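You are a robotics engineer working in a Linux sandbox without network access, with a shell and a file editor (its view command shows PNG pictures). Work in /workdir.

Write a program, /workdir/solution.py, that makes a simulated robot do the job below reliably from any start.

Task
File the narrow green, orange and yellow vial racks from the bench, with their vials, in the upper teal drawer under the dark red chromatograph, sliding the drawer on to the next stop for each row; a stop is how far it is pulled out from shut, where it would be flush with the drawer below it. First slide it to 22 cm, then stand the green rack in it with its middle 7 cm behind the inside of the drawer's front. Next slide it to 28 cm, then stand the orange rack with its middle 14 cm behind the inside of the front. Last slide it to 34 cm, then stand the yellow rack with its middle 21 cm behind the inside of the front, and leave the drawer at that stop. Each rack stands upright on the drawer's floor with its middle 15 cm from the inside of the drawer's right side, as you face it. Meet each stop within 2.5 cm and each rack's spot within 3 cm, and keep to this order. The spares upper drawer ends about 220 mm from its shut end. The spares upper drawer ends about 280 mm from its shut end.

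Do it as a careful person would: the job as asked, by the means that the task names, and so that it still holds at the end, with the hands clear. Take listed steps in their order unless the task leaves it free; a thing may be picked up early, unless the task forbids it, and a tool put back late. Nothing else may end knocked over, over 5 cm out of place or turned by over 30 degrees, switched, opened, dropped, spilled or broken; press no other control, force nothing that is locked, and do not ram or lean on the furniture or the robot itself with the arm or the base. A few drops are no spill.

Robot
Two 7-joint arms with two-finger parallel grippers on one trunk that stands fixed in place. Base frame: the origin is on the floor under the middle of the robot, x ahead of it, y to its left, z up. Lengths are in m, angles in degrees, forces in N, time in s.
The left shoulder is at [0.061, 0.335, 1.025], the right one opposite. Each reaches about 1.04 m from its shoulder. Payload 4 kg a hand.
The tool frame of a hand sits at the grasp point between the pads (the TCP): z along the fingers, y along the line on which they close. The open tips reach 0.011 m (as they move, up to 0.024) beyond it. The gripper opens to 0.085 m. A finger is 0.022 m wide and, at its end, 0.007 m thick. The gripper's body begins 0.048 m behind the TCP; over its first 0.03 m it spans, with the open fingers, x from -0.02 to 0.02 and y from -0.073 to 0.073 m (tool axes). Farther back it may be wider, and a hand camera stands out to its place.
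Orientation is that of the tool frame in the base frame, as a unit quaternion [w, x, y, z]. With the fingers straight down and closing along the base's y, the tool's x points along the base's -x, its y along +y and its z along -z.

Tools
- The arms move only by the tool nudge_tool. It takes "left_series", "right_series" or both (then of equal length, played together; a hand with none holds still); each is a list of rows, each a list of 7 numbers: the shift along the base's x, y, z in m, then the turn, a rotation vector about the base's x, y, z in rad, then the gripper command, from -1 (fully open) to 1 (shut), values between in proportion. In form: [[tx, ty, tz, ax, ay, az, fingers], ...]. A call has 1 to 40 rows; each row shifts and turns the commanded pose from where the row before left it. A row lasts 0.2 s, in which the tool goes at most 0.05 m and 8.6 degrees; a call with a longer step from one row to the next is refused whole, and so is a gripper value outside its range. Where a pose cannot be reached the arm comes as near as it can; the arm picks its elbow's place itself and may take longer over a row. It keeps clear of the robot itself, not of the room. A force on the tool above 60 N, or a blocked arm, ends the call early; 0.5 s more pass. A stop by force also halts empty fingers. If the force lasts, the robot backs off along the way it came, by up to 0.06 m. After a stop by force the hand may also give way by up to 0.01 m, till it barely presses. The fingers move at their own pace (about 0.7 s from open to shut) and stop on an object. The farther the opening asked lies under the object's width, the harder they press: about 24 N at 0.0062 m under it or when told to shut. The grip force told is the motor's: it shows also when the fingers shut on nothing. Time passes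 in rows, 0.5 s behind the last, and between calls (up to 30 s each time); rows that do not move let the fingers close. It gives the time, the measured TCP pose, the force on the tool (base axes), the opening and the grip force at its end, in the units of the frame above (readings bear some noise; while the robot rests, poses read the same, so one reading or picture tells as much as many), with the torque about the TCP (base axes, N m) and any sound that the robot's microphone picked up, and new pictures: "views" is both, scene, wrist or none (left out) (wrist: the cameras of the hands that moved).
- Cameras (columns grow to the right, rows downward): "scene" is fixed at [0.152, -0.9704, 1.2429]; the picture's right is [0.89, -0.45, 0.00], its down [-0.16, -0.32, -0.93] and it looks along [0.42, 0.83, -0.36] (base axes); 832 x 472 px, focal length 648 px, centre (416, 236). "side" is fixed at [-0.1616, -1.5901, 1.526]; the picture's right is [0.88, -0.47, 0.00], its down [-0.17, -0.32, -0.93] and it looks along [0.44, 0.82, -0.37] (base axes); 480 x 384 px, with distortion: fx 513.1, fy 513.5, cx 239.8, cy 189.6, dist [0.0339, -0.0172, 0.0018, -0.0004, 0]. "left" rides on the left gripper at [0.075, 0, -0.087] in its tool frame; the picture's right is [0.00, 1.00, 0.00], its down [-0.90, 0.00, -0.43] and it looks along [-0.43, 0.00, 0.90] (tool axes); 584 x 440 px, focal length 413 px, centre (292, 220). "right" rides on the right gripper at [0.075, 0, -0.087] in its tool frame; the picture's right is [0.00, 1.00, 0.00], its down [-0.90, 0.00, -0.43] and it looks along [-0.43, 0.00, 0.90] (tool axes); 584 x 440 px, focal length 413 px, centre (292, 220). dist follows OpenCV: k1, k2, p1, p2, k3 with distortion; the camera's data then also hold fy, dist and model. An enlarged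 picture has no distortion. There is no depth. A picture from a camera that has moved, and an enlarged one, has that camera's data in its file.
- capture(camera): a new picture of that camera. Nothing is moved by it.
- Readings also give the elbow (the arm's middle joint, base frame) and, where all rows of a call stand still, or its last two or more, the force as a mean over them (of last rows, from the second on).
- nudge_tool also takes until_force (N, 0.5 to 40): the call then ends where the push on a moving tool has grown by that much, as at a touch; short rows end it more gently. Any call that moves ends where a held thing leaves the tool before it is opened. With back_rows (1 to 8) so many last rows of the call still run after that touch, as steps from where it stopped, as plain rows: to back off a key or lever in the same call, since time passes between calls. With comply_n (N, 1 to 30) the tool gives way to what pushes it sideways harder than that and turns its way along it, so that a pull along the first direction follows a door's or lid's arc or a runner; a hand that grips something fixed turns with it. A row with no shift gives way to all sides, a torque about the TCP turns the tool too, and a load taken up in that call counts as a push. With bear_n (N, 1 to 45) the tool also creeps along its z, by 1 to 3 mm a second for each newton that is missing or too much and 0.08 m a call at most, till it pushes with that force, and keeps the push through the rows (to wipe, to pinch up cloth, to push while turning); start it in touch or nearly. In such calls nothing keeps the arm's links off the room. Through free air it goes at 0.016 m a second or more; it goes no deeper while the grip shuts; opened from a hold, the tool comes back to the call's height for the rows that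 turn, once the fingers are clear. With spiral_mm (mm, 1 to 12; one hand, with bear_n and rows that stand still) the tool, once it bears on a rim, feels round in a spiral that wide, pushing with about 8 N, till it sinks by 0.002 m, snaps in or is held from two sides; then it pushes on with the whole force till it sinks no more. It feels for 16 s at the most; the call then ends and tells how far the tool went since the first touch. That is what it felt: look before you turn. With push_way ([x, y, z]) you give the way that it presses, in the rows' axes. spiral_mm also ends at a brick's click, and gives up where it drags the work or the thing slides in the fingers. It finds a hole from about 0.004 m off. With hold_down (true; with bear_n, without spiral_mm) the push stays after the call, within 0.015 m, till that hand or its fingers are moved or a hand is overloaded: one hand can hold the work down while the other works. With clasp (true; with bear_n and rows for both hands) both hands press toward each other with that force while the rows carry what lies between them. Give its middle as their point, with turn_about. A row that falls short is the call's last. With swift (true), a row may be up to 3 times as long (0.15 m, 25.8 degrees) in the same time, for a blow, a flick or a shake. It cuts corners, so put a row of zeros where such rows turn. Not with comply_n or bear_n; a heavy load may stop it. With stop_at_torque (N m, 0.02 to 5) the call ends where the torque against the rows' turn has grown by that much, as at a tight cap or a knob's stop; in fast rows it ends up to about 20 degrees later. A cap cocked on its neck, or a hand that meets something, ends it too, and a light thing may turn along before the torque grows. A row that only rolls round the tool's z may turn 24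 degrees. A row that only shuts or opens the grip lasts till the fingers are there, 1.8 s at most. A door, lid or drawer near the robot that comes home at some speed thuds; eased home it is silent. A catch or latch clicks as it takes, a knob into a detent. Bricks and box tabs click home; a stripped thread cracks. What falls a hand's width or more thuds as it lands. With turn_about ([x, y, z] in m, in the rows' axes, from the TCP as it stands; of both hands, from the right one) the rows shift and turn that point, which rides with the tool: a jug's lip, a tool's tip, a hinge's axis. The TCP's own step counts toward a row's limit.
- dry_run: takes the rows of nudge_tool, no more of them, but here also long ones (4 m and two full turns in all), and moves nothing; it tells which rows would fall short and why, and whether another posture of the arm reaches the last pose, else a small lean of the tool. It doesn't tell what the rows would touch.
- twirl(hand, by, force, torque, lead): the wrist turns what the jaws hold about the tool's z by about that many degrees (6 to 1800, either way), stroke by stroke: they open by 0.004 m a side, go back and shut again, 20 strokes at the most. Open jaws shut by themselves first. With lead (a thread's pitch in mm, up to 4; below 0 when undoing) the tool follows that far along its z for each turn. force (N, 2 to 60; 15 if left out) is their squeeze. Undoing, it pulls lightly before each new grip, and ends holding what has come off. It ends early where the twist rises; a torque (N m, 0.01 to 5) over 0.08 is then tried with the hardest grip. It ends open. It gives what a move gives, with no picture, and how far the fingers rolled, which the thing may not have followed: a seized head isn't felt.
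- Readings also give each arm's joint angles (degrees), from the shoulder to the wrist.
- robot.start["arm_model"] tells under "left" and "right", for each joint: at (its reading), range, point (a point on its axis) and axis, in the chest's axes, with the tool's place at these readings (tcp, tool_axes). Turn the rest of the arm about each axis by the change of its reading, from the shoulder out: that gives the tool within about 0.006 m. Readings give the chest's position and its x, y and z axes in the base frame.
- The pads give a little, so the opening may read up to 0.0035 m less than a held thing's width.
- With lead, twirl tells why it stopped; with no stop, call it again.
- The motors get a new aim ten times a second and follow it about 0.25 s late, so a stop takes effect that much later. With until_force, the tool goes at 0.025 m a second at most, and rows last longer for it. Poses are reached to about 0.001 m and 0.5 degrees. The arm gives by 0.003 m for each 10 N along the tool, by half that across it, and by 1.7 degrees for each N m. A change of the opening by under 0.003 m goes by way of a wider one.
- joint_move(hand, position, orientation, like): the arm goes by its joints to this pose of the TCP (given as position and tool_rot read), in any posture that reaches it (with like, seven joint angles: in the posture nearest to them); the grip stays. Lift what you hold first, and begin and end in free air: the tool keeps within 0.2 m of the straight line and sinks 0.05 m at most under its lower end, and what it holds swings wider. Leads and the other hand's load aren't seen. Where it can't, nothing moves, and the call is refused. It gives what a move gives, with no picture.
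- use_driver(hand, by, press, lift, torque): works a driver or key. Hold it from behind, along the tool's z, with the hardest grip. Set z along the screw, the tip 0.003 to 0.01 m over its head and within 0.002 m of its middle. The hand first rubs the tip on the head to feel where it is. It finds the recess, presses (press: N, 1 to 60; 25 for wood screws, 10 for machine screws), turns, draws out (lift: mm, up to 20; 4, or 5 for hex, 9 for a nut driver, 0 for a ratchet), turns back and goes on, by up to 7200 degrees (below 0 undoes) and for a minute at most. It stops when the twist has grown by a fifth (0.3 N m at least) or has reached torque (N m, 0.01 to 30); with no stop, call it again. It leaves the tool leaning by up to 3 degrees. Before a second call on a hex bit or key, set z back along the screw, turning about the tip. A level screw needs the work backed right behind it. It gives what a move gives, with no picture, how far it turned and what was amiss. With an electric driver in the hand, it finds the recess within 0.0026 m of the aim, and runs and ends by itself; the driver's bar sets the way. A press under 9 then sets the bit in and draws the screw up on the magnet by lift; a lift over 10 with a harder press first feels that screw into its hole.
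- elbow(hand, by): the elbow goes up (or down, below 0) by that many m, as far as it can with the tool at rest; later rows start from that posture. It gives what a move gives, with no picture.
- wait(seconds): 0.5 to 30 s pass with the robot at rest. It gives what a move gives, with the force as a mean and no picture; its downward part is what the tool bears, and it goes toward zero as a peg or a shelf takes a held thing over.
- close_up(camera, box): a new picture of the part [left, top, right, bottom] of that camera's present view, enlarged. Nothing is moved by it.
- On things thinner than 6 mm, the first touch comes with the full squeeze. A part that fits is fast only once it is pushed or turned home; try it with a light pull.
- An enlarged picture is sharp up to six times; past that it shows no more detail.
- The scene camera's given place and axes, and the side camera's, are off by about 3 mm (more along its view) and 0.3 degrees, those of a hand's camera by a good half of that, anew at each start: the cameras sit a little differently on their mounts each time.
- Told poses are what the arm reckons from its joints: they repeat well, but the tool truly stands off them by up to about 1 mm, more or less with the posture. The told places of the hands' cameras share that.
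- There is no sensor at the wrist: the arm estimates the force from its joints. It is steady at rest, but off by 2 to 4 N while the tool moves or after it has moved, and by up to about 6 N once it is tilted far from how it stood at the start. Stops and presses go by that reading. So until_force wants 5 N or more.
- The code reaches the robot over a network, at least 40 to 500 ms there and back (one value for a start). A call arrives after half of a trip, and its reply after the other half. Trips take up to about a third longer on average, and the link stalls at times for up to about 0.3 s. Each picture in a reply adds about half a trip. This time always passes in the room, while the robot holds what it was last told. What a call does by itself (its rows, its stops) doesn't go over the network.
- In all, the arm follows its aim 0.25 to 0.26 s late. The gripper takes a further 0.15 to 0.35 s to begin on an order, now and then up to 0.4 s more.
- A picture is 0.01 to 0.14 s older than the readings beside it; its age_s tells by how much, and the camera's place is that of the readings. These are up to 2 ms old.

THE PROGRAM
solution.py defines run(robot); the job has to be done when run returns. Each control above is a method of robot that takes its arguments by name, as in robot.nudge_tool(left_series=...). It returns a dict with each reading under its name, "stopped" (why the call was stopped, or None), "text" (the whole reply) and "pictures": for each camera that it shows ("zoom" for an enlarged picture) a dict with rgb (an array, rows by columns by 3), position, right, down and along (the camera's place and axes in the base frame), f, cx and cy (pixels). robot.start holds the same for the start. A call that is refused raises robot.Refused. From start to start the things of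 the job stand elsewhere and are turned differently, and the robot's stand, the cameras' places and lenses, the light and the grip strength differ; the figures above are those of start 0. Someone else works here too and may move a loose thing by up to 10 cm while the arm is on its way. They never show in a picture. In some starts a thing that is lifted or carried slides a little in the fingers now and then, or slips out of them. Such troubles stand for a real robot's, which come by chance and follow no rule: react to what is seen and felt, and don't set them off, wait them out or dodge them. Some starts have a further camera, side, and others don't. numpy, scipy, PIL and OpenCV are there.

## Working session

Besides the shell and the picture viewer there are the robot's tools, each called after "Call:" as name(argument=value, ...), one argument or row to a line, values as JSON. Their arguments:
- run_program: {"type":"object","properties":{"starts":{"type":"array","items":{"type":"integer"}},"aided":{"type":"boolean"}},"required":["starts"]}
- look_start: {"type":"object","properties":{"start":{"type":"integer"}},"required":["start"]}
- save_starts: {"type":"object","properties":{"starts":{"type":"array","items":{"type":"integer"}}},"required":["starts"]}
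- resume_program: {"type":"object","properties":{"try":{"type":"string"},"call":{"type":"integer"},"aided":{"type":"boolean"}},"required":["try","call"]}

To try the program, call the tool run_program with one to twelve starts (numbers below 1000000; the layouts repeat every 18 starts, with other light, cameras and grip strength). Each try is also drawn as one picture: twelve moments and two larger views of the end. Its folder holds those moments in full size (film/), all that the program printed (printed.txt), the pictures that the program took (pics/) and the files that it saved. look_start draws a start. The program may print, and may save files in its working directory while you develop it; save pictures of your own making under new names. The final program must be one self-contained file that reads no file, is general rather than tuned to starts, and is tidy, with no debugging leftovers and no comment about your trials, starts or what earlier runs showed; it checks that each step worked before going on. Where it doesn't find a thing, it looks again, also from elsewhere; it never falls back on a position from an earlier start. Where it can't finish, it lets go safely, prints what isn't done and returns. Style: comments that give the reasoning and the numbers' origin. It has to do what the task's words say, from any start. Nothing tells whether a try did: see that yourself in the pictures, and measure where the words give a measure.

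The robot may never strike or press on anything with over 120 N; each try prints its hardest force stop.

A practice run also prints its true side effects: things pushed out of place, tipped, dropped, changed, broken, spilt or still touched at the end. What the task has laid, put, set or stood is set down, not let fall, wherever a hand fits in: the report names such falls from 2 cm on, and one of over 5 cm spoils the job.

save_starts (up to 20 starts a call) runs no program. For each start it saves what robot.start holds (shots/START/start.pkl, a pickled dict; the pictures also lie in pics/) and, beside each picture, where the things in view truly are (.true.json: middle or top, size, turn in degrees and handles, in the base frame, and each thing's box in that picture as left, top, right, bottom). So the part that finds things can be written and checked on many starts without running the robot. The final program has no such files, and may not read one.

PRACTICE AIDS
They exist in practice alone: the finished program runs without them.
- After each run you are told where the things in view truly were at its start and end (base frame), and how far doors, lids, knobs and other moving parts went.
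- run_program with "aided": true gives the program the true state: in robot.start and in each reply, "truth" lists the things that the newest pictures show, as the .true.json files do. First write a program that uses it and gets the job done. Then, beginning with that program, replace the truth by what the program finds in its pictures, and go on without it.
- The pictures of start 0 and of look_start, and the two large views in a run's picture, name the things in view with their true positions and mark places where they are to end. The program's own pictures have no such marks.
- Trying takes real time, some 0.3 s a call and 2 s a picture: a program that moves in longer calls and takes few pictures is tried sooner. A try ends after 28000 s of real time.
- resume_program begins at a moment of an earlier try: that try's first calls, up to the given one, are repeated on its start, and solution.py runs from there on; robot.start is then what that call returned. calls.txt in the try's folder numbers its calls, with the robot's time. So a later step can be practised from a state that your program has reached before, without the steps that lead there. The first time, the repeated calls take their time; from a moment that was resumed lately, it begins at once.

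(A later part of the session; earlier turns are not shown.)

View /workdir/pics/scene_0.png

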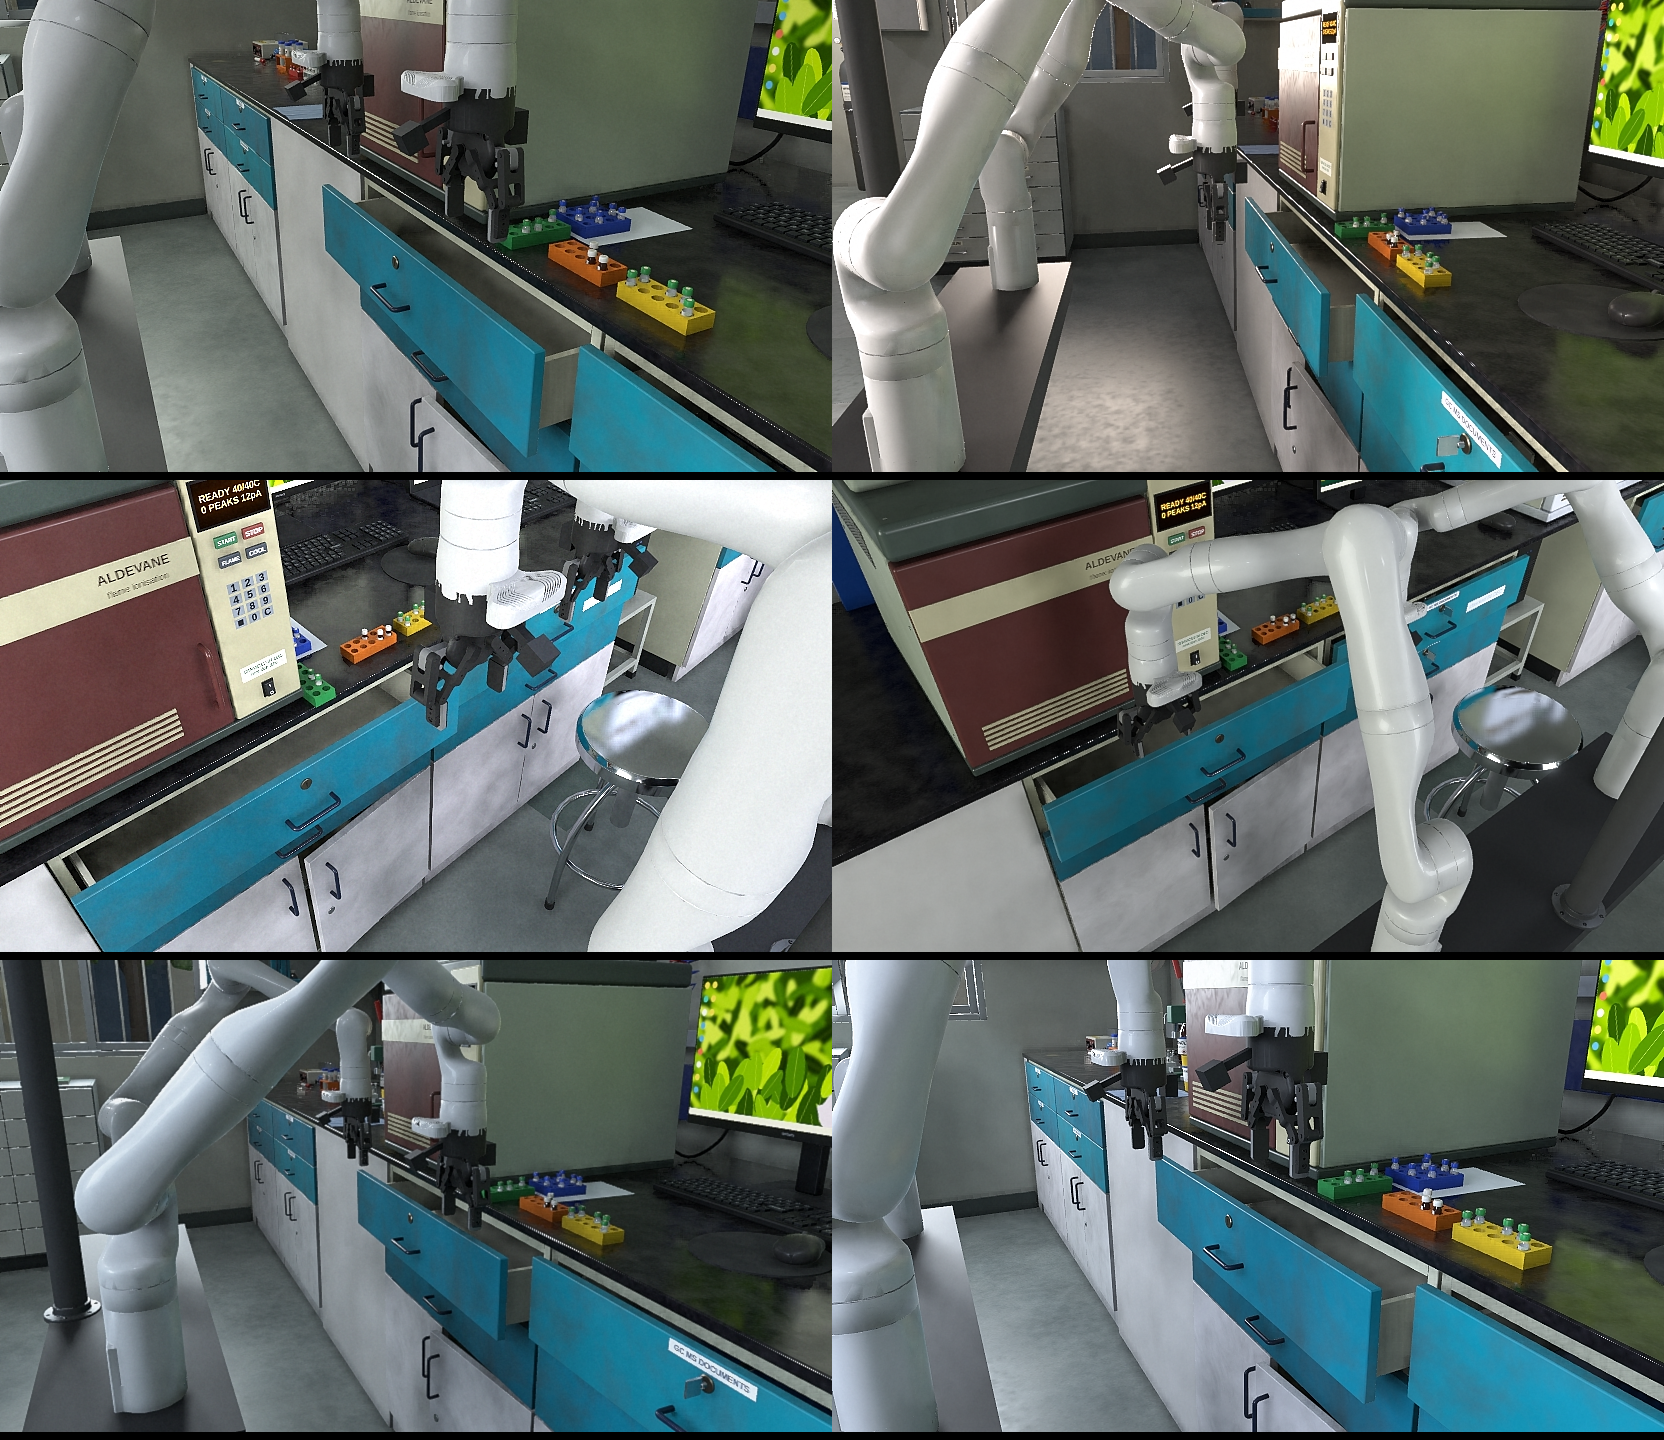

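View /workdir/pics/scene_6.png

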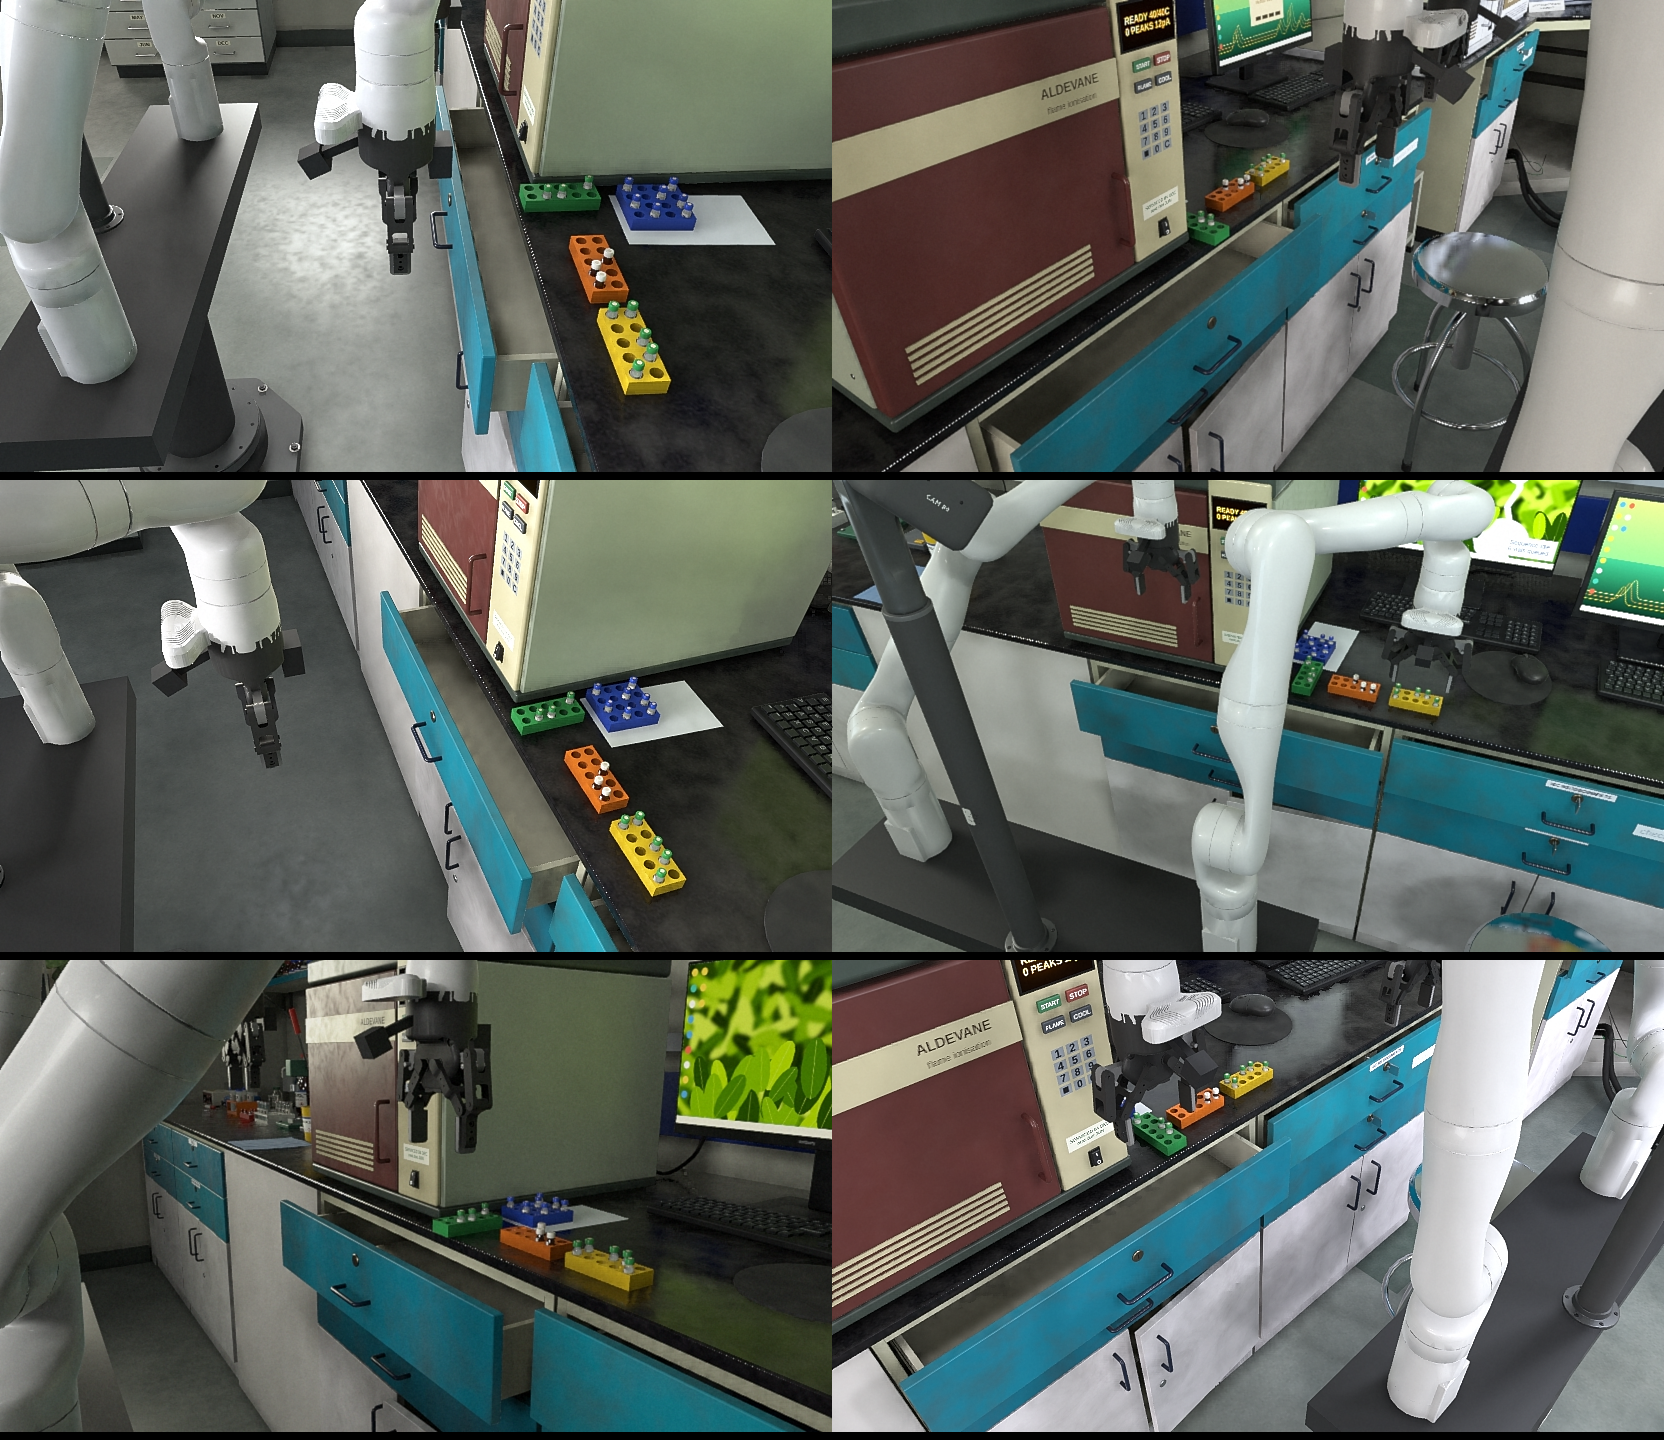

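View /workdir/pics/scene_12.png

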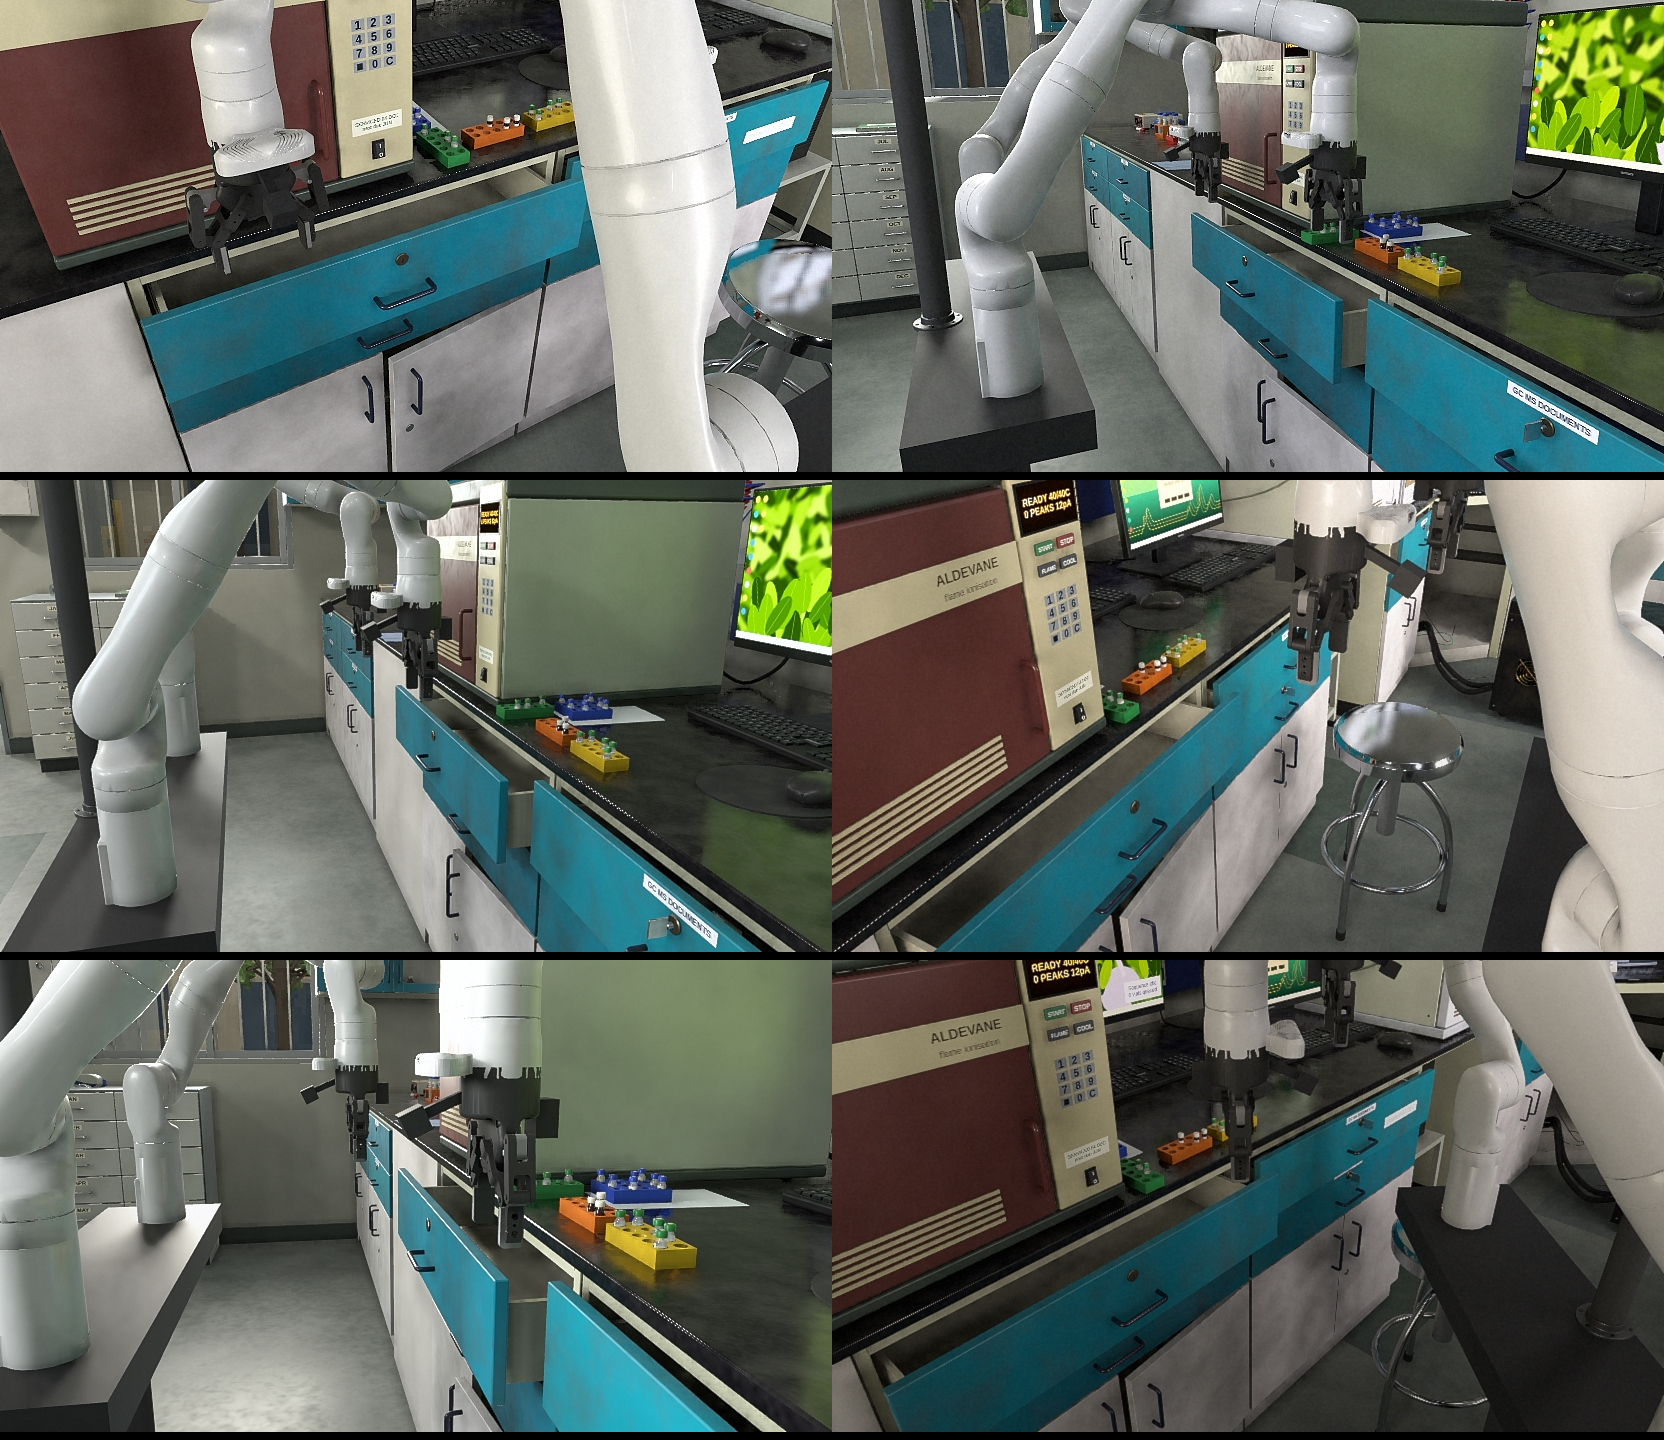

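```bash
cd /workdir; cat > tab.py <<'E'
import pickle,json,glob,sys
import numpy as np
np.set_printoptions(precision=3,suppress=True,linewidth=200)
def things(s):
    T={}
    for f in glob.glob(f'shots/{s}/pics/*.true.json'):
        for t in json.load(open(f))['things']:
            T[(t['name'],tuple(t.get('centre',t.get('top',[]))))]=t
    return list(T.values())
if __name__=='__main__':
  names={}
  for s in map(int,sys.argv[1:]):
    d=pickle.load(open(f'shots/{s}/start.pkl','rb'))
    T=things(s)
    dr=[t for t in T if t['name']=='spares upper drawer' and 'handles' in t][0]
    h=np.array(dr['handles'][0]); u=-np.array(dr['axis']); u/=np.linalg.norm(u); v=np.cross([0,0,1],u)
    B=lambda p:np.array([(np.array(p)-h)@u,(np.array(p)-h)@v,p[2]])
    r=sorted([B(t['centre']) for t in T if t['name']=='vial rack'],key=lambda p:-p[1])
    print(s,'h',h[:2],round(np.degrees(np.arctan2(u[1],u[0]))),dr['now'],*[x[:2] for x in r],'L',B(d['left_position']),'R',B(d['right_position']),len(d['pictures']))
    for t in T:
        if t['name'] not in('vial rack','autosampler vial'): names[t['name']+('T' if 'top' in t else '')]=(B(t.get('centre',t.get('top'))),[B(x) for x in t.get('handles',[])],t.get('size'))
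  for k,v in names.items(): print(k,v)
E
python3 tab.py $(seq 0 19)
python3 - <<'E'
from PIL import Image
for g in (0,9):
    W=Image.new('RGB',(4*438,5*330))
    i=0
    for s in range(g,g+9):
      for c in ('right','left'):
        im=Image.open(f'shots/{s}/pics/000_{c}.png').resize((438,330)); W.paste(im,((i%4)*438,(i//4)*330)); i+=1
    W.save(f'pics/hand_{g}.png')
E
```

```text
0 h [ 0.542 -0.061] 0 0.08 [ 0.19  -0.154] [ 0.188 -0.279] [ 0.188 -0.419] L [-0.005  0.144  0.98 ] R [-0.026 -0.328  0.998] 4
1 h [0.592 0.289] 0 0.08 [ 0.18  -0.163] [ 0.188 -0.279] [ 0.188 -0.419] L [-0.051  0.234  0.994] R [-0.132 -0.278  0.929] 4
2 h [0.642 0.339] 0 0.08 [ 0.164 -0.113] [ 0.188 -0.279] [ 0.188 -0.419] L [-0.299 -0.033  1.174] R [-0.19  -0.421  1.086] 4
3 h [0.592 0.289] 0 0.08 [ 0.183 -0.127] [ 0.188 -0.279] [ 0.188 -0.419] L [-0.073  0.183  0.982] R [-0.055 -0.374  0.891] 4
4 h [0.592 0.089] 0 0.08 [ 0.182 -0.148] [ 0.188 -0.279] [ 0.188 -0.419] L [-0.032  0.192  0.913] R [-0.038 -0.365  0.92 ] 4
5 h [ 0.542 -0.061] 0 0.08 [ 0.18  -0.138] [ 0.188 -0.279] [ 0.188 -0.419] L [-0.083  0.087  0.926] R [-0.048 -0.297  0.988] 4
6 h [ 0.542 -0.061] 0 0.08 [ 0.176 -0.116] [ 0.188 -0.279] [ 0.188 -0.419] L [-0.004  0.143  0.97 ] R [-0.067 -0.348  0.998] 4
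7 h [0.592 0.089] 0 0.08 [ 0.156 -0.133] [ 0.188 -0.279] [ 0.188 -0.419] L [-0.246  0.056  1.18 ] R [-0.195 -0.321  1.161] 4
8 h [0.692 0.089] 0 0.08 [ 0.18  -0.132] [ 0.188 -0.279] [ 0.188 -0.419] L [-0.362  0.463  1.079] R [-0.266 -0.261  1.099] 4
9 h [ 0.492 -0.111] 0 0.08 [ 0.192 -0.168] [ 0.188 -0.279] [ 0.188 -0.419] L [-0.034  0.069  1.176] R [-0.041 -0.43   1.101] 4
10 h [0.542 0.139] 0 0.08 [ 0.165 -0.14 ] [ 0.188 -0.279] [ 0.188 -0.419] L [-0.133  0.07   1.112] R [-0.065 -0.398  1.072] 4
11 h [0.492 0.489] 0 0.08 [ 0.177 -0.176] [ 0.188 -0.279] [ 0.188 -0.419] L [-0.102  0.018  1.161] R [-0.116 -0.484  1.125] 4
12 h [0.592 0.289] 0 0.08 [ 0.186 -0.169] [ 0.188 -0.279] [ 0.188 -0.419] L [-0.101  0.238  0.998] R [-0.056 -0.377  0.955] 4
13 h [ 0.542 -0.061] 0 0.08 [ 0.158 -0.141] [ 0.188 -0.279] [ 0.188 -0.419] L [-0.006  0.155  0.933] R [ 0.025 -0.37   0.96 ] 4
14 h [0.592 0.089] 0 0.08 [ 0.189 -0.122] [ 0.188 -0.279] [ 0.188 -0.419] L [-0.102  0.146  0.984] R [-0.085 -0.286  0.984] 4
15 h [0.692 0.189] 0 0.08 [ 0.181 -0.142] [ 0.188 -0.279] [ 0.188 -0.419] L [-0.302  0.056  1.163] R [-0.344 -0.332  1.18 ] 4
16 h [ 0.542 -0.061] 0 0.08 [ 0.184 -0.115] [ 0.188 -0.279] [ 0.188 -0.419] L [-0.084  0.09   0.921] R [ 0.007 -0.454  0.925] 4
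17 h [ 0.694 -0.073] -45 0.08 [ 0.173 -0.137] [ 0.187 -0.279] [ 0.187 -0.419] L [-0.183 -0.032  1.082] R [-0.087 -0.378  1.15 ] 4
18 h [ 0.542 -0.061] 0 0.08 [ 0.19  -0.154] [ 0.188 -0.279] [ 0.188 -0.419] L [0.043 0.147 0.957] R [-0.076 -0.298  0.932] 4
19 h [0.592 0.289] 0 0.08 [ 0.18  -0.163] [ 0.188 -0.279] [ 0.188 -0.419] L [-0.108  0.096  0.996] R [-0.134 -0.326  0.965] 4
spares upper drawer (array([0.218, 0.   , 0.734]), [array([0.   , 0.   , 0.744])], None)
flame chromatograph oven door (array([0.155, 0.253, 1.106]), [array([0.112, 0.076, 1.018])], None)
spares upper drawerT (array([0.288, 0.   , 0.708]), [], [0.68, 0.45])
flame chromatograph power switch (array([ 0.133, -0.02 ,  0.944]), [array([ 0.131, -0.02 ,  0.954])], None)
flame chromatograph flame key (array([0.135, 0.002, 1.187]), [array([0.132, 0.002, 1.187])], None)
flame chromatograph cool key (array([ 0.134, -0.042,  1.187]), [array([ 0.132, -0.042,  1.187])], None)
flame chromatograph stop key (array([ 0.134, -0.042,  1.217]), [array([ 0.132, -0.042,  1.217])], None)
flame chromatograph start key (array([0.135, 0.002, 1.217]), [array([0.132, 0.002, 1.217])], None)
documents upper drawer key (array([ 0.102, -0.784,  0.806]), [array([ 0.06 , -0.776,  0.806])], None)
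```

View /workdir/pics/hand_0.png

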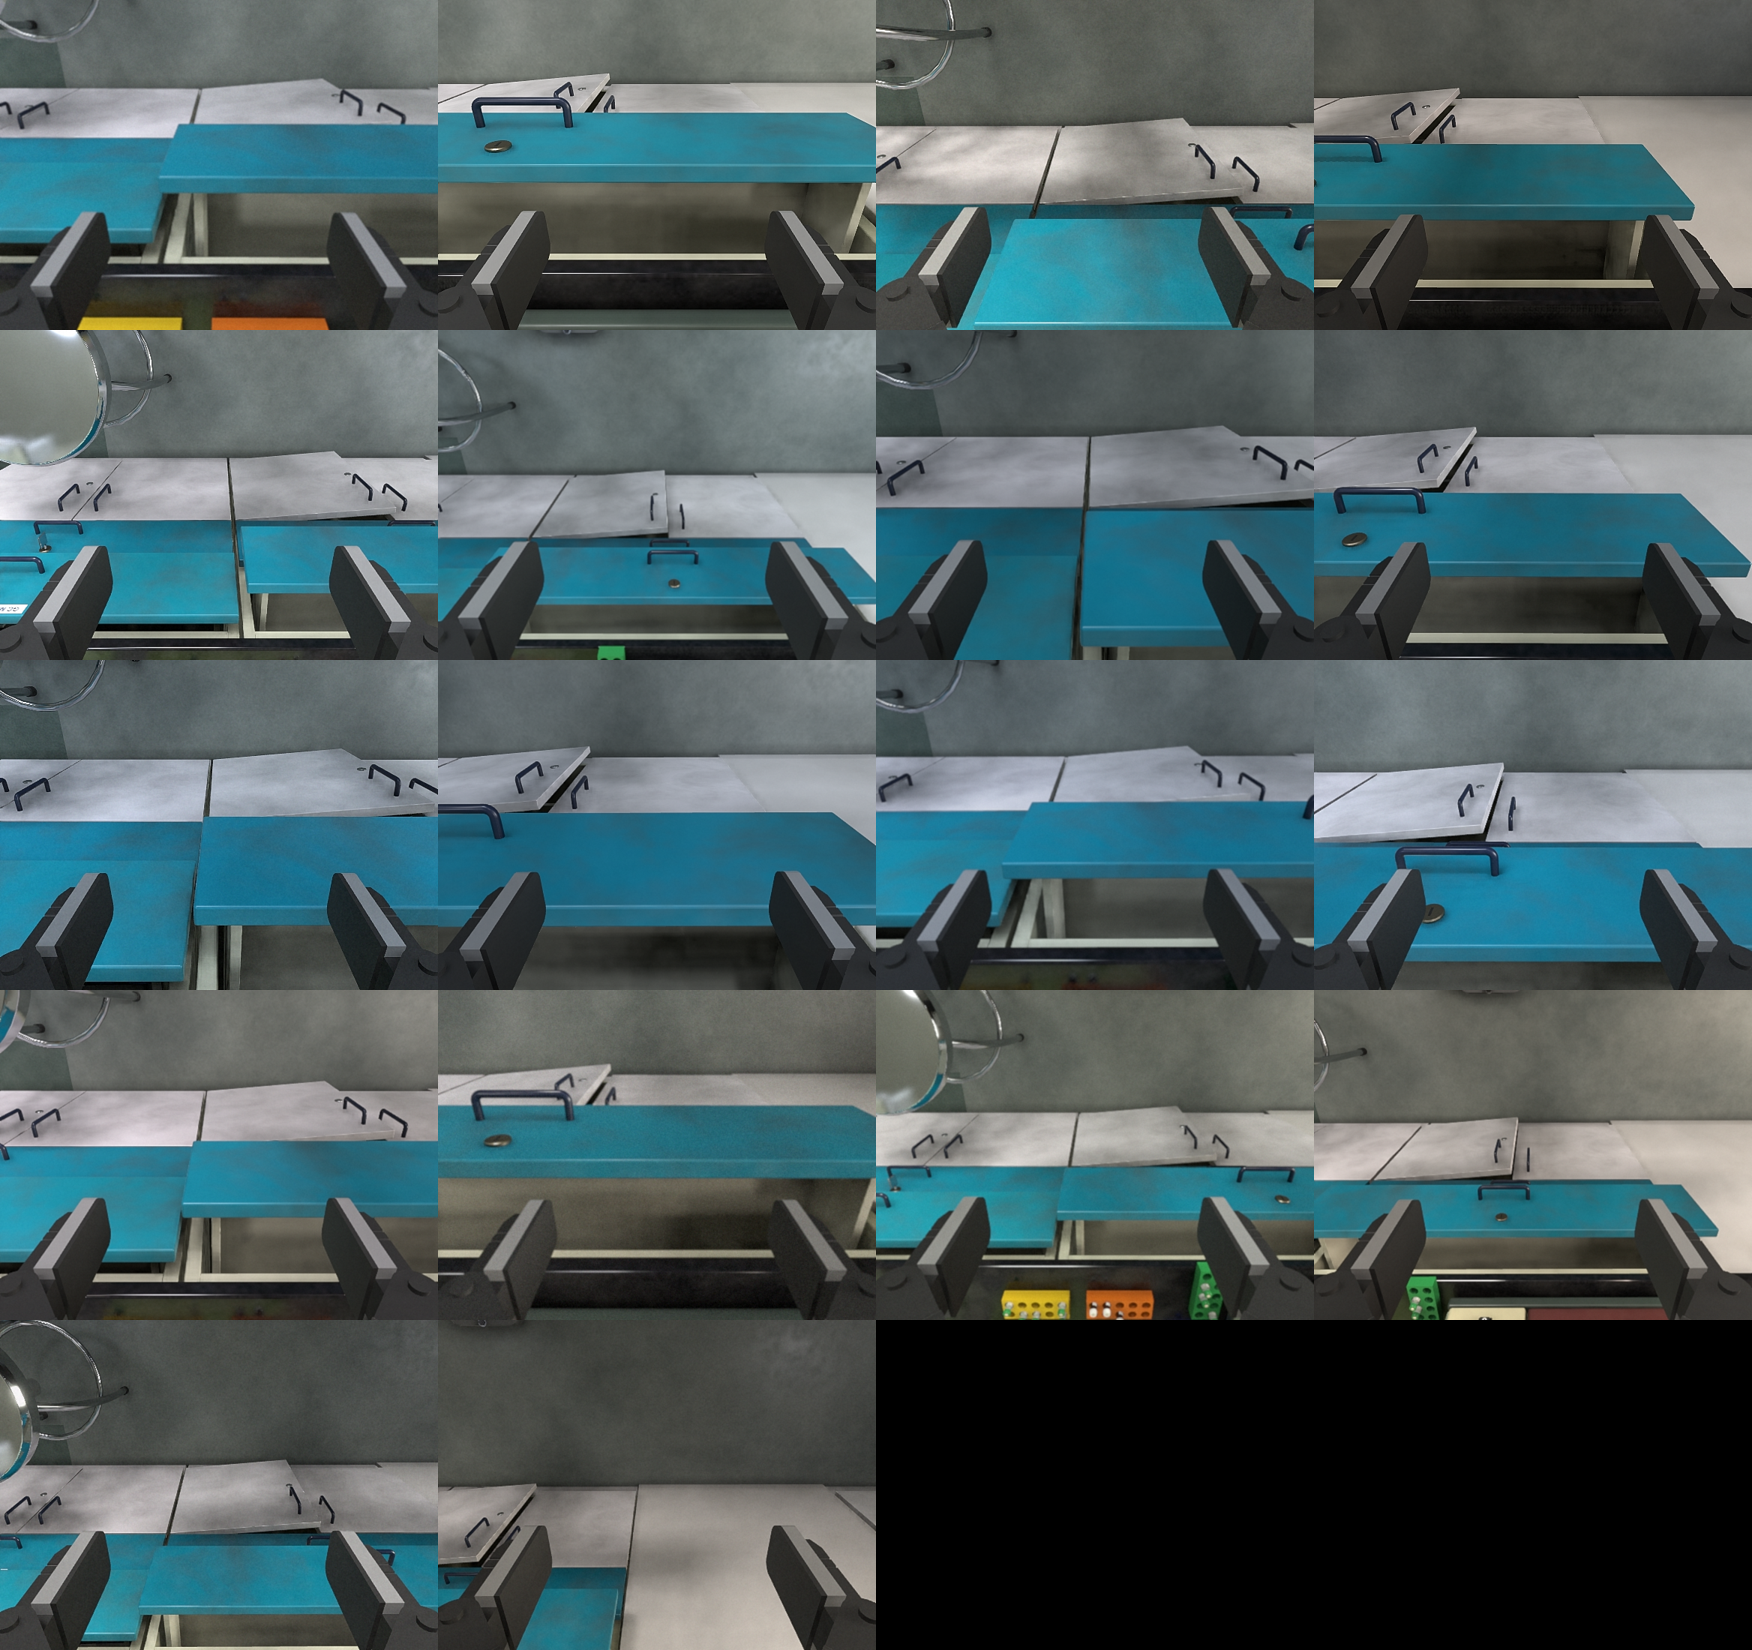

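```bash
cd /workdir; cat > solution.py <<'E'
import pickle
import numpy as np
from scipy.spatial.transform import Rotation as Rot

def run(robot):
    st = {'r': robot.start}
    def pose(h):
        r = st['r']; q = r[h+'_tool_rot']
        return np.array(r[h+'_position']), Rot.from_quat([*q[1:], q[0]]).as_matrix()
    def rows(h, p, R, g):
        p0, R0 = pose(h)
        rv = Rot.from_matrix(R @ R0.T).as_rotvec()
        n = int(max(1, np.ceil(np.linalg.norm(p-p0)/0.04), np.ceil(np.degrees(np.linalg.norm(rv))/8)))
        return [[*map(float,(p-p0)/n), *map(float,rv/n), g]]*n
    def go(h, p, R, g=-1, **k):
        st['r'] = robot.nudge_tool(**{h+'_series': rows(h, np.array(p), R, g)}, **k)
        print(h, np.round(p,3), st['r'][h+'_position'], st['r']['stopped'], st['r'][h+'_joint angles'], st['r'][h+'_finger_gap'], st['r'][h+'_force'], st['r']['t'])
        return st['r']
    tr = robot.start['truth']
    print(type(tr), str(tr)[:300])
    T = tr if isinstance(tr, list) else tr['things']
    dr = [t for t in T if t['name']=='spares upper drawer' and 'handles' in t][0]
    o = np.array(dr['handles'][0]); o[2] = 0
    D = np.diag([-1., 1, -1])
    def ori(yaw, pitch): return Rot.from_euler('ZY', [yaw, -pitch], degrees=True).as_matrix() @ D
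    pics = []
    def cap(c): pics.append((c, robot.capture(camera=c)['pictures'][c], {k:v for k,v in st['r'].items() if k!='pictures'}))
    go('left', [0.35, 0.3, 1.25], ori(0, 5)); cap('left')
    r = go('right', [0.35, -0.25, 1.25], ori(0, 5)); cap('right')
    print(r['text'])
    d = robot.dry_run(right_series=[[0.2,0,-0.2,0,0,0,-1],[0.4,0,0,0,0,0,-1]]); print({k:v for k,v in d.items() if k not in('truth','pictures')})
    go('right', o+[-0.15, 0.0, 0.95], ori(0, 10)); cap('right')
    go('right', o+[-0.12, -0.3, 0.95], ori(0, 25)); cap('right')
    go('right', o+[-0.02, -0.12, 1.0], ori(0, 35)); cap('right')
    go('right', o+[0.05, -0.12, 0.98], ori(0, 20)); cap('right')
    go('right', o+[0.15, -0.22, 1.05], ori(0, 0)); cap('right')
    go('right', o+[0.17, -0.36, 1.0], ori(0, 0)); cap('right'); cap('scene')
    go('right', o+[0.0, -0.45, 1.0], ori(0, 0)); cap('scene')
    go('right', o+[0.0, -0.45, 1.0], ori(80, 0)); cap('scene')
    for g in (-0.6,-0.3,0,0.3,0.6,1):
        go('right', o+[0.0, -0.45, 1.0], ori(80, 0), g)
        if g in(-0.3,0.3): cap('scene'); cap('right')
    pickle.dump(pics, open('pics.pkl','wb'))
E
```

```text
(no output)
```

Call:
run_program(
  starts=[16],
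  aided=true,
)

```text
start 16: the program ran to its end; ended at 35 s after 32 calls; force stops 0; side effects: none; picture: runs/002_start16/film.png
truly, at the start (base frame, m): spares upper drawer middle [0.76, -0.061, 0.734], slid to 0.08 (shut 0.0, open 0.36); vial rack middle [0.726, -0.176, 0.885], turned 0.0 degrees; vial rack middle [0.73, -0.34, 0.885], turned -90.0 degrees; vial rack middle [0.73, -0.48, 0.885], turned -90.0 degrees; autosampler vial middle [0.719, -0.524, 0.896], turned -180.0 degrees; autosampler vial middle [0.719, -0.436, 0.896], turned -180.0 degrees; autosampler vial middle [0.741, -0.502, 0.896], turned -180.0 degrees; autosampler vial middle [0.741, -0.48, 0.896], turned -180.0 degrees; autosampler vial middle [0.741, -0.436, 0.896], turned -180.0 degrees; autosampler vial middle [0.719, -0.384, 0.896], turned -180.0 degrees; autosampler vial middle [0.719, -0.362, 0.896], turned -180.0 degrees; autosampler vial middle [0.741, -0.34, 0.896], turned -180.0 degrees; flame chromatograph oven door middle [0.697, 0.193, 1.106], turned to 0.0 degrees (shut 0.0, open 105.0); autosampler vial middle [0.726, -0.187, 0.896], turned -90.0 degrees; documents upper drawer key middle [0.644, -0.845, 0.806], turned to -0.0 degrees (shut 0.0, open 90.0); autosampler vial middle [0.77, -0.165, 0.896], turned -90.0 degrees
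truly, at the end (base frame, m): spares upper drawer middle [0.76, -0.061, 0.734], slid to 0.08 (shut 0.0, open 0.36); vial rack middle [0.726, -0.176, 0.885], turned 0.0 degrees; vial rack middle [0.73, -0.34, 0.885], turned -90.0 degrees; vial rack middle [0.73, -0.48, 0.885], turned -90.0 degrees; autosampler vial middle [0.719, -0.524, 0.896], turned -180.0 degrees; autosampler vial middle [0.719, -0.436, 0.896], turned -180.0 degrees; autosampler vial middle [0.741, -0.502, 0.896], turned -180.0 degrees; autosampler vial middle [0.741, -0.48, 0.896], turned -180.0 degrees; autosampler vial middle [0.741, -0.436, 0.896], turned -180.0 degrees; autosampler vial middle [0.719, -0.384, 0.896], turned -180.0 degrees; autosampler vial middle [0.719, -0.362, 0.896], turned -180.0 degrees; autosampler vial middle [0.741, -0.34, 0.896], turned -180.0 degrees; autosampler vial middle [0.704, -0.187, 0.896], turned -90.0 degrees; autosampler vial middle [0.726, -0.187, 0.896], turned -90.0 degrees; flame chromatograph oven door middle [0.697, 0.193, 1.106], turned to 0.0 degrees (shut 0.0, open 105.0); documents upper drawer key middle [0.644, -0.845, 0.806], turned to -0.0 degrees (shut 0.0, open 90.0)
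truly, parts that move: spares upper drawer slides from 0 (shut) to 360 (open) mm: 80 at the start, 80 to 80 on the way, 80 at the end; flame chromatograph oven door turns from 0 (shut) to 105 (open) degrees: 0 at the start, 0 to 0 on the way, 0 at the end; documents upper drawer key turns from 0 (shut) to 90 (open) degrees: -0 at the start, -0 to -0 on the way, -0 at the end; flame chromatograph power switch turns from 0 (shut) to 20 (open) degrees: 20 at the start, 20 to 20 on the way, 20 at the end
.8, 121.8, 72.8, -19.8, 111.6, -165.8]
right_elbow: [0.0489, -0.1821, 1.4189]
right joints allow a turn about the tool's z of: [20.0, -360.0]
chest position: [0.0001, -0.0001, 1.0247]
chest axes: [[1.0, 0.0, 0.0], [0.0, 1.0, 0.0], [0.0, 0.0, 1.0]]
{'stopped': None, 'text': 'right hand would fall short: row 2 (row 2: joint 7 at its end (1 is at the shoulder); short by 0.221 m and 0.0 degrees; no clear posture reaches the last pose from here)', 'right hand would fall short': 'row 2 (row 2: joint 7 at its end (1 is at the shoulder); short by 0.221 m and 0.0 degrees; no clear posture reaches the last pose from here)'}
right [ 0.392 -0.061  0.95 ] [0.392, -0.0619, 0.9502] None [96.4, 53.7, 101.7, 108.0, -55.1, 79.1, -164.8] 0.0852 [-0.2, 1.5, 0.9] 10.3
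right [ 0.422 -0.361  0.95 ] [0.4221, -0.3607, 0.9502] None [72.9, 25.8, 107.9, 134.6, -58.4, 46.1, -107.6] 0.0852 [-0.5, 2.0, 1.1] 12.8
right [ 0.522 -0.181  1.   ] [0.5227, -0.1806, 0.9999] None [89.0, 45.8, 104.3, 118.5, -67.0, 51.0, -139.6] 0.0852 [0.5, 1.0, 1.2] 15.0
right [ 0.592 -0.181  0.98 ] [0.592, -0.1812, 0.9803] None [65.5, 49.4, 89.2, 94.2, -58.9, 68.8, -151.0] 0.0852 [-0.4, 1.6, -0.2] 16.3
right [ 0.692 -0.281  1.05 ] [0.692, -0.281, 1.0496] None [17.8, 56.7, 71.4, 27.9, -58.3, 111.2, -169.4] 0.0852 [0.3, 2.0, 0.0] 18.4
right [ 0.712 -0.421  1.   ] [0.7117, -0.4206, 0.9994] None [4.3, 61.3, 70.3, 27.1, -60.1, 107.3, -157.5] 0.0852 [0.7, 1.9, 1.1] 20.0
right [ 0.542 -0.511  1.   ] [0.5418, -0.5113, 1.0005] None [16.8, 48.4, 81.6, 76.5, -47.9, 92.7, -122.3] 0.0852 [0.6, 1.5, 0.8] 22.3
right [ 0.542 -0.511  1.   ] [0.543, -0.5112, 1.0012] None [12.3, 39.6, 63.0, 76.3, -35.0, 83.9, -51.8] 0.0852 [-0.7, 1.8, -0.7] 25.3
right [ 0.542 -0.511  1.   ] [0.542, -0.5118, 0.9999] None [12.0, 40.0, 62.9, 76.0, -34.8, 84.4, -52.0] 0.0683 [0.3, 1.4, -0.4] 26.9
right [ 0.542 -0.511  1.   ] [0.5415, -0.5109, 0.9994] None [11.7, 39.8, 62.6, 76.0, -35.0, 84.5, -51.4] 0.0553 [1.1, 0.7, -0.9] 28.2
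right [ 0.542 -0.511  1.   ] [0.5416, -0.5107, 1.0004] None [12.2, 39.8, 62.9, 76.0, -34.7, 84.4, -52.1] 0.0423 [0.5, 0.5, -1.3] 30.0
right [ 0.542 -0.511  1.   ] [0.5423, -0.5109, 0.9998] None [11.7, 39.9, 62.6, 75.9, -35.1, 84.6, -51.9] 0.0304 [0.5, 0.7, -0.9] 31.4
right [ 0.542 -0.511  1.   ] [0.5423, -0.5109, 0.9998] None [12.1, 39.8, 62.7, 76.0, -34.7, 84.2, -51.7] 0.0172 [0.4, 0.6, -1.2] 33.1
right [ 0.542 -0.511  1.   ] [0.5422, -0.511, 0.9999] None [11.9, 39.5, 62.7, 76.5, -35.2, 83.9, -51.7] 0.0 [0.7, 0.6, -0.6] 34.5
```

```bash
cd /workdir; ls runs/002_start16 runs/002_start16/*/; head -30 runs/002_start16/printed.txt | cut -c1-400; head -12 runs/002_start16/calls.txt | cut -c1-200
cat > mont.py <<'E'
import sys
from PIL import Image, ImageDraw
def mont(files,out,cols=3,w=584,h=440):
    W=Image.new('RGB',(cols*w,((len(files)+cols-1)//cols)*h))
    for i,f in enumerate(files):
        im=(Image.open(f) if isinstance(f,str) else Image.fromarray(f)).convert('RGB'); im.thumbnail((w,h))
        if isinstance(f,str): ImageDraw.Draw(im).text((2,2),f[-40:],fill=(255,0,255))
        W.paste(im,((i%cols)*w,(i//cols)*h))
    W.save(out)
if __name__=='__main__':
    mont(sys.argv[5:],sys.argv[1],*map(int,sys.argv[2:5]))
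E
python3 mont.py pics/m.png 3 584 440 $(ls runs/002_start16/pics/*{left,right}.png | grep -v 000_)
```

```text
runs/002_start16:
calls.txt
film
film.png
pics
pics.pkl
printed.txt
solution.py

runs/002_start16/film/:
00_0s.png
01_7s.png
02_13s.png
03_13s.png
04_18s.png
05_20s.png
06_22s.png
07_25s.png
08_28s.png
09_28s.png
10_32s.png
11_35s.png

runs/002_start16/pics/:
000_left.json
000_left.png
000_right.json
000_right.png
000_scene.json
000_scene.png
000_side.json
000_side.png
002_left.json
002_left.png
005_right.json
005_right.png
008_right.json
008_right.png
011_right.json
011_right.png
013_right.json
013_right.png
015_right.json
015_right.png
018_right.json
018_right.png
020_right.json
020_right.png
021_scene.json
021_scene.png
023_scene.json
023_scene.png
025_scene.json
025_scene.png
028_scene.json
028_scene.png
029_right.json
029_right.png
032_scene.json
032_scene.png
033_right.json
033_right.png
<class 'list'> [{'name': 'spares upper drawer', 'centre': [0.76, -0.061, 0.734], 'handles': [[0.542, -0.061, 0.744]], 'moves': 'slides', 'axis': [-1.0, 0.0, 0.0], 'now': 0.08, 'shut_open': [0.0, 0.36]}, {'name': 'vial rack', 'centre': [0.726, -0.176, 0.885], 'size': [0.11, 0.044, 0.02], 'yaw': 0.0, 'tilt': 0, 'foo
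left [0.35 0.3  1.25] [0.3496, 0.3007, 1.2498] None [-2.5, -3.7, -7.6, 72.5, -0.1, 106.3, 175.1] 0.0852 [-0.7, -0.4, 1.3] 2.8
right [ 0.35 -0.25  1.25] [0.351, -0.2493, 1.25] None [100.0, 19.8, 121.8, 72.8, -19.8, 111.6, -165.8] 0.0852 [-0.9, 0.5, -0.6] 7.4
t: 7.4
left_position: [0.3506, 0.3007, 1.2498]
left_tool_rot: [0.042, 0.002, 0.999, 0.002]
left_force: [-1.1, -1.9, 2.6]
left_ft_torque: [0.46, -0.22, 0.16]
left_finger_gap: 0.0852
left_grasp_force: 0.1
left_joint angles: [-2.4, -3.4, -7.7, 72.2, 0.2, 106.5, 174.9]
left_elbow: [0.0341, 0.3341, 1.445]
right_position: [0.351, -0.2493, 1.25]
right_tool_rot: [0.044, 0.001, 0.999, -0.003]
right_force: [-0.9, 0.5, -0.6]
right_ft_torque: [0.07, -0.01, 0.0]
right_finger_gap: 0.0852
right_grasp_force: 0.1
right_joint angles: [100.0, 19.8, 121.8, 72.8, -19.8, 111.6, -165.8]
right_elbow: [0.0489, -0.1821, 1.4189]
right joints allow a turn about the tool's z of: [20.0, -360.0]
chest position: [0.0001, -0.0001, 1.0247]
chest axes: [[1.0, 0.0, 0.0], [0.0, 1.0, 0.0], [0.0, 0.0, 1.0]]
{'stopped': None, 'text': 'right hand would fall short: row 2 (row 2: joint 7 at its end (1 is at the shoulder); short by 0.221 m and 0.0 degrees; no clear posture reaches the last pose from here)', 'right hand would fall short': 'row 2 (row 2: joint 7 at its end (1 is at the shoulder); short by 0.221 m and 0.0 degrees; no clear posture reaches the last pose from here)'}
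right [ 0.392 -0.061  0.95 ] [0.392, -0.0619, 0.9502] None [96.4, 53.7, 101.7, 108.0, -55.1, 79.1, -164.8] 0.0852 [-0.2, 1.5, 0.9] 10.3
right [ 0.422 -0.361  0.95 ] [0.4221, -0.3607, 0.9502] None [72.9, 25.8, 107.9, 134.6, -58.4, 46.1, -107.6] 0.0852 [-0.5, 2.0, 1.1] 12.8
right [ 0.522 -0.181  1.   ] [0.5227, -0.1806, 0.9999] None [89.0, 45.8, 104.3, 118.5, -67.0, 51.0, -139.6] 0.0852 [0.5, 1.0, 1.2] 15.0
right [ 0.592 -0.181  0.98 ] [0.592, -0.1812, 0.9803] None [65.5, 49.4, 89.2, 94.2, -58.9, 68.8, -151.0] 0.0852 [-0.4, 1.6, -0.2] 16.3
right [ 0.692 -0.281  1.05 ] [0.692, -0.281, 1.0496] None [17.8, 56.7, 71.4, 27.9, -58.3, 111.2, -169.4] 0.0852 [0.3, 2.0, 0.0] 18.4
right [ 0.712 -0.421  1.   ] [0.7117, -0.4206, 0.9994] None [4.3, 61.3, 70.3, 27.1, -60.1, 107.3, -157.5] 0.0852 [0.7, 1.9, 1.1] 20.0
1 2.8 s nudge_tool
2 3.0 s capture
3 7.4 s nudge_tool
4 7.5 s capture
5 7.7 s dry_run
6 10.3 s nudge_tool
7 10.5 s capture
8 12.8 s nudge_tool
9 12.9 s capture
10 15.0 s nudge_tool
11 15.1 s capture
12 16.3 s nudge_tool
```

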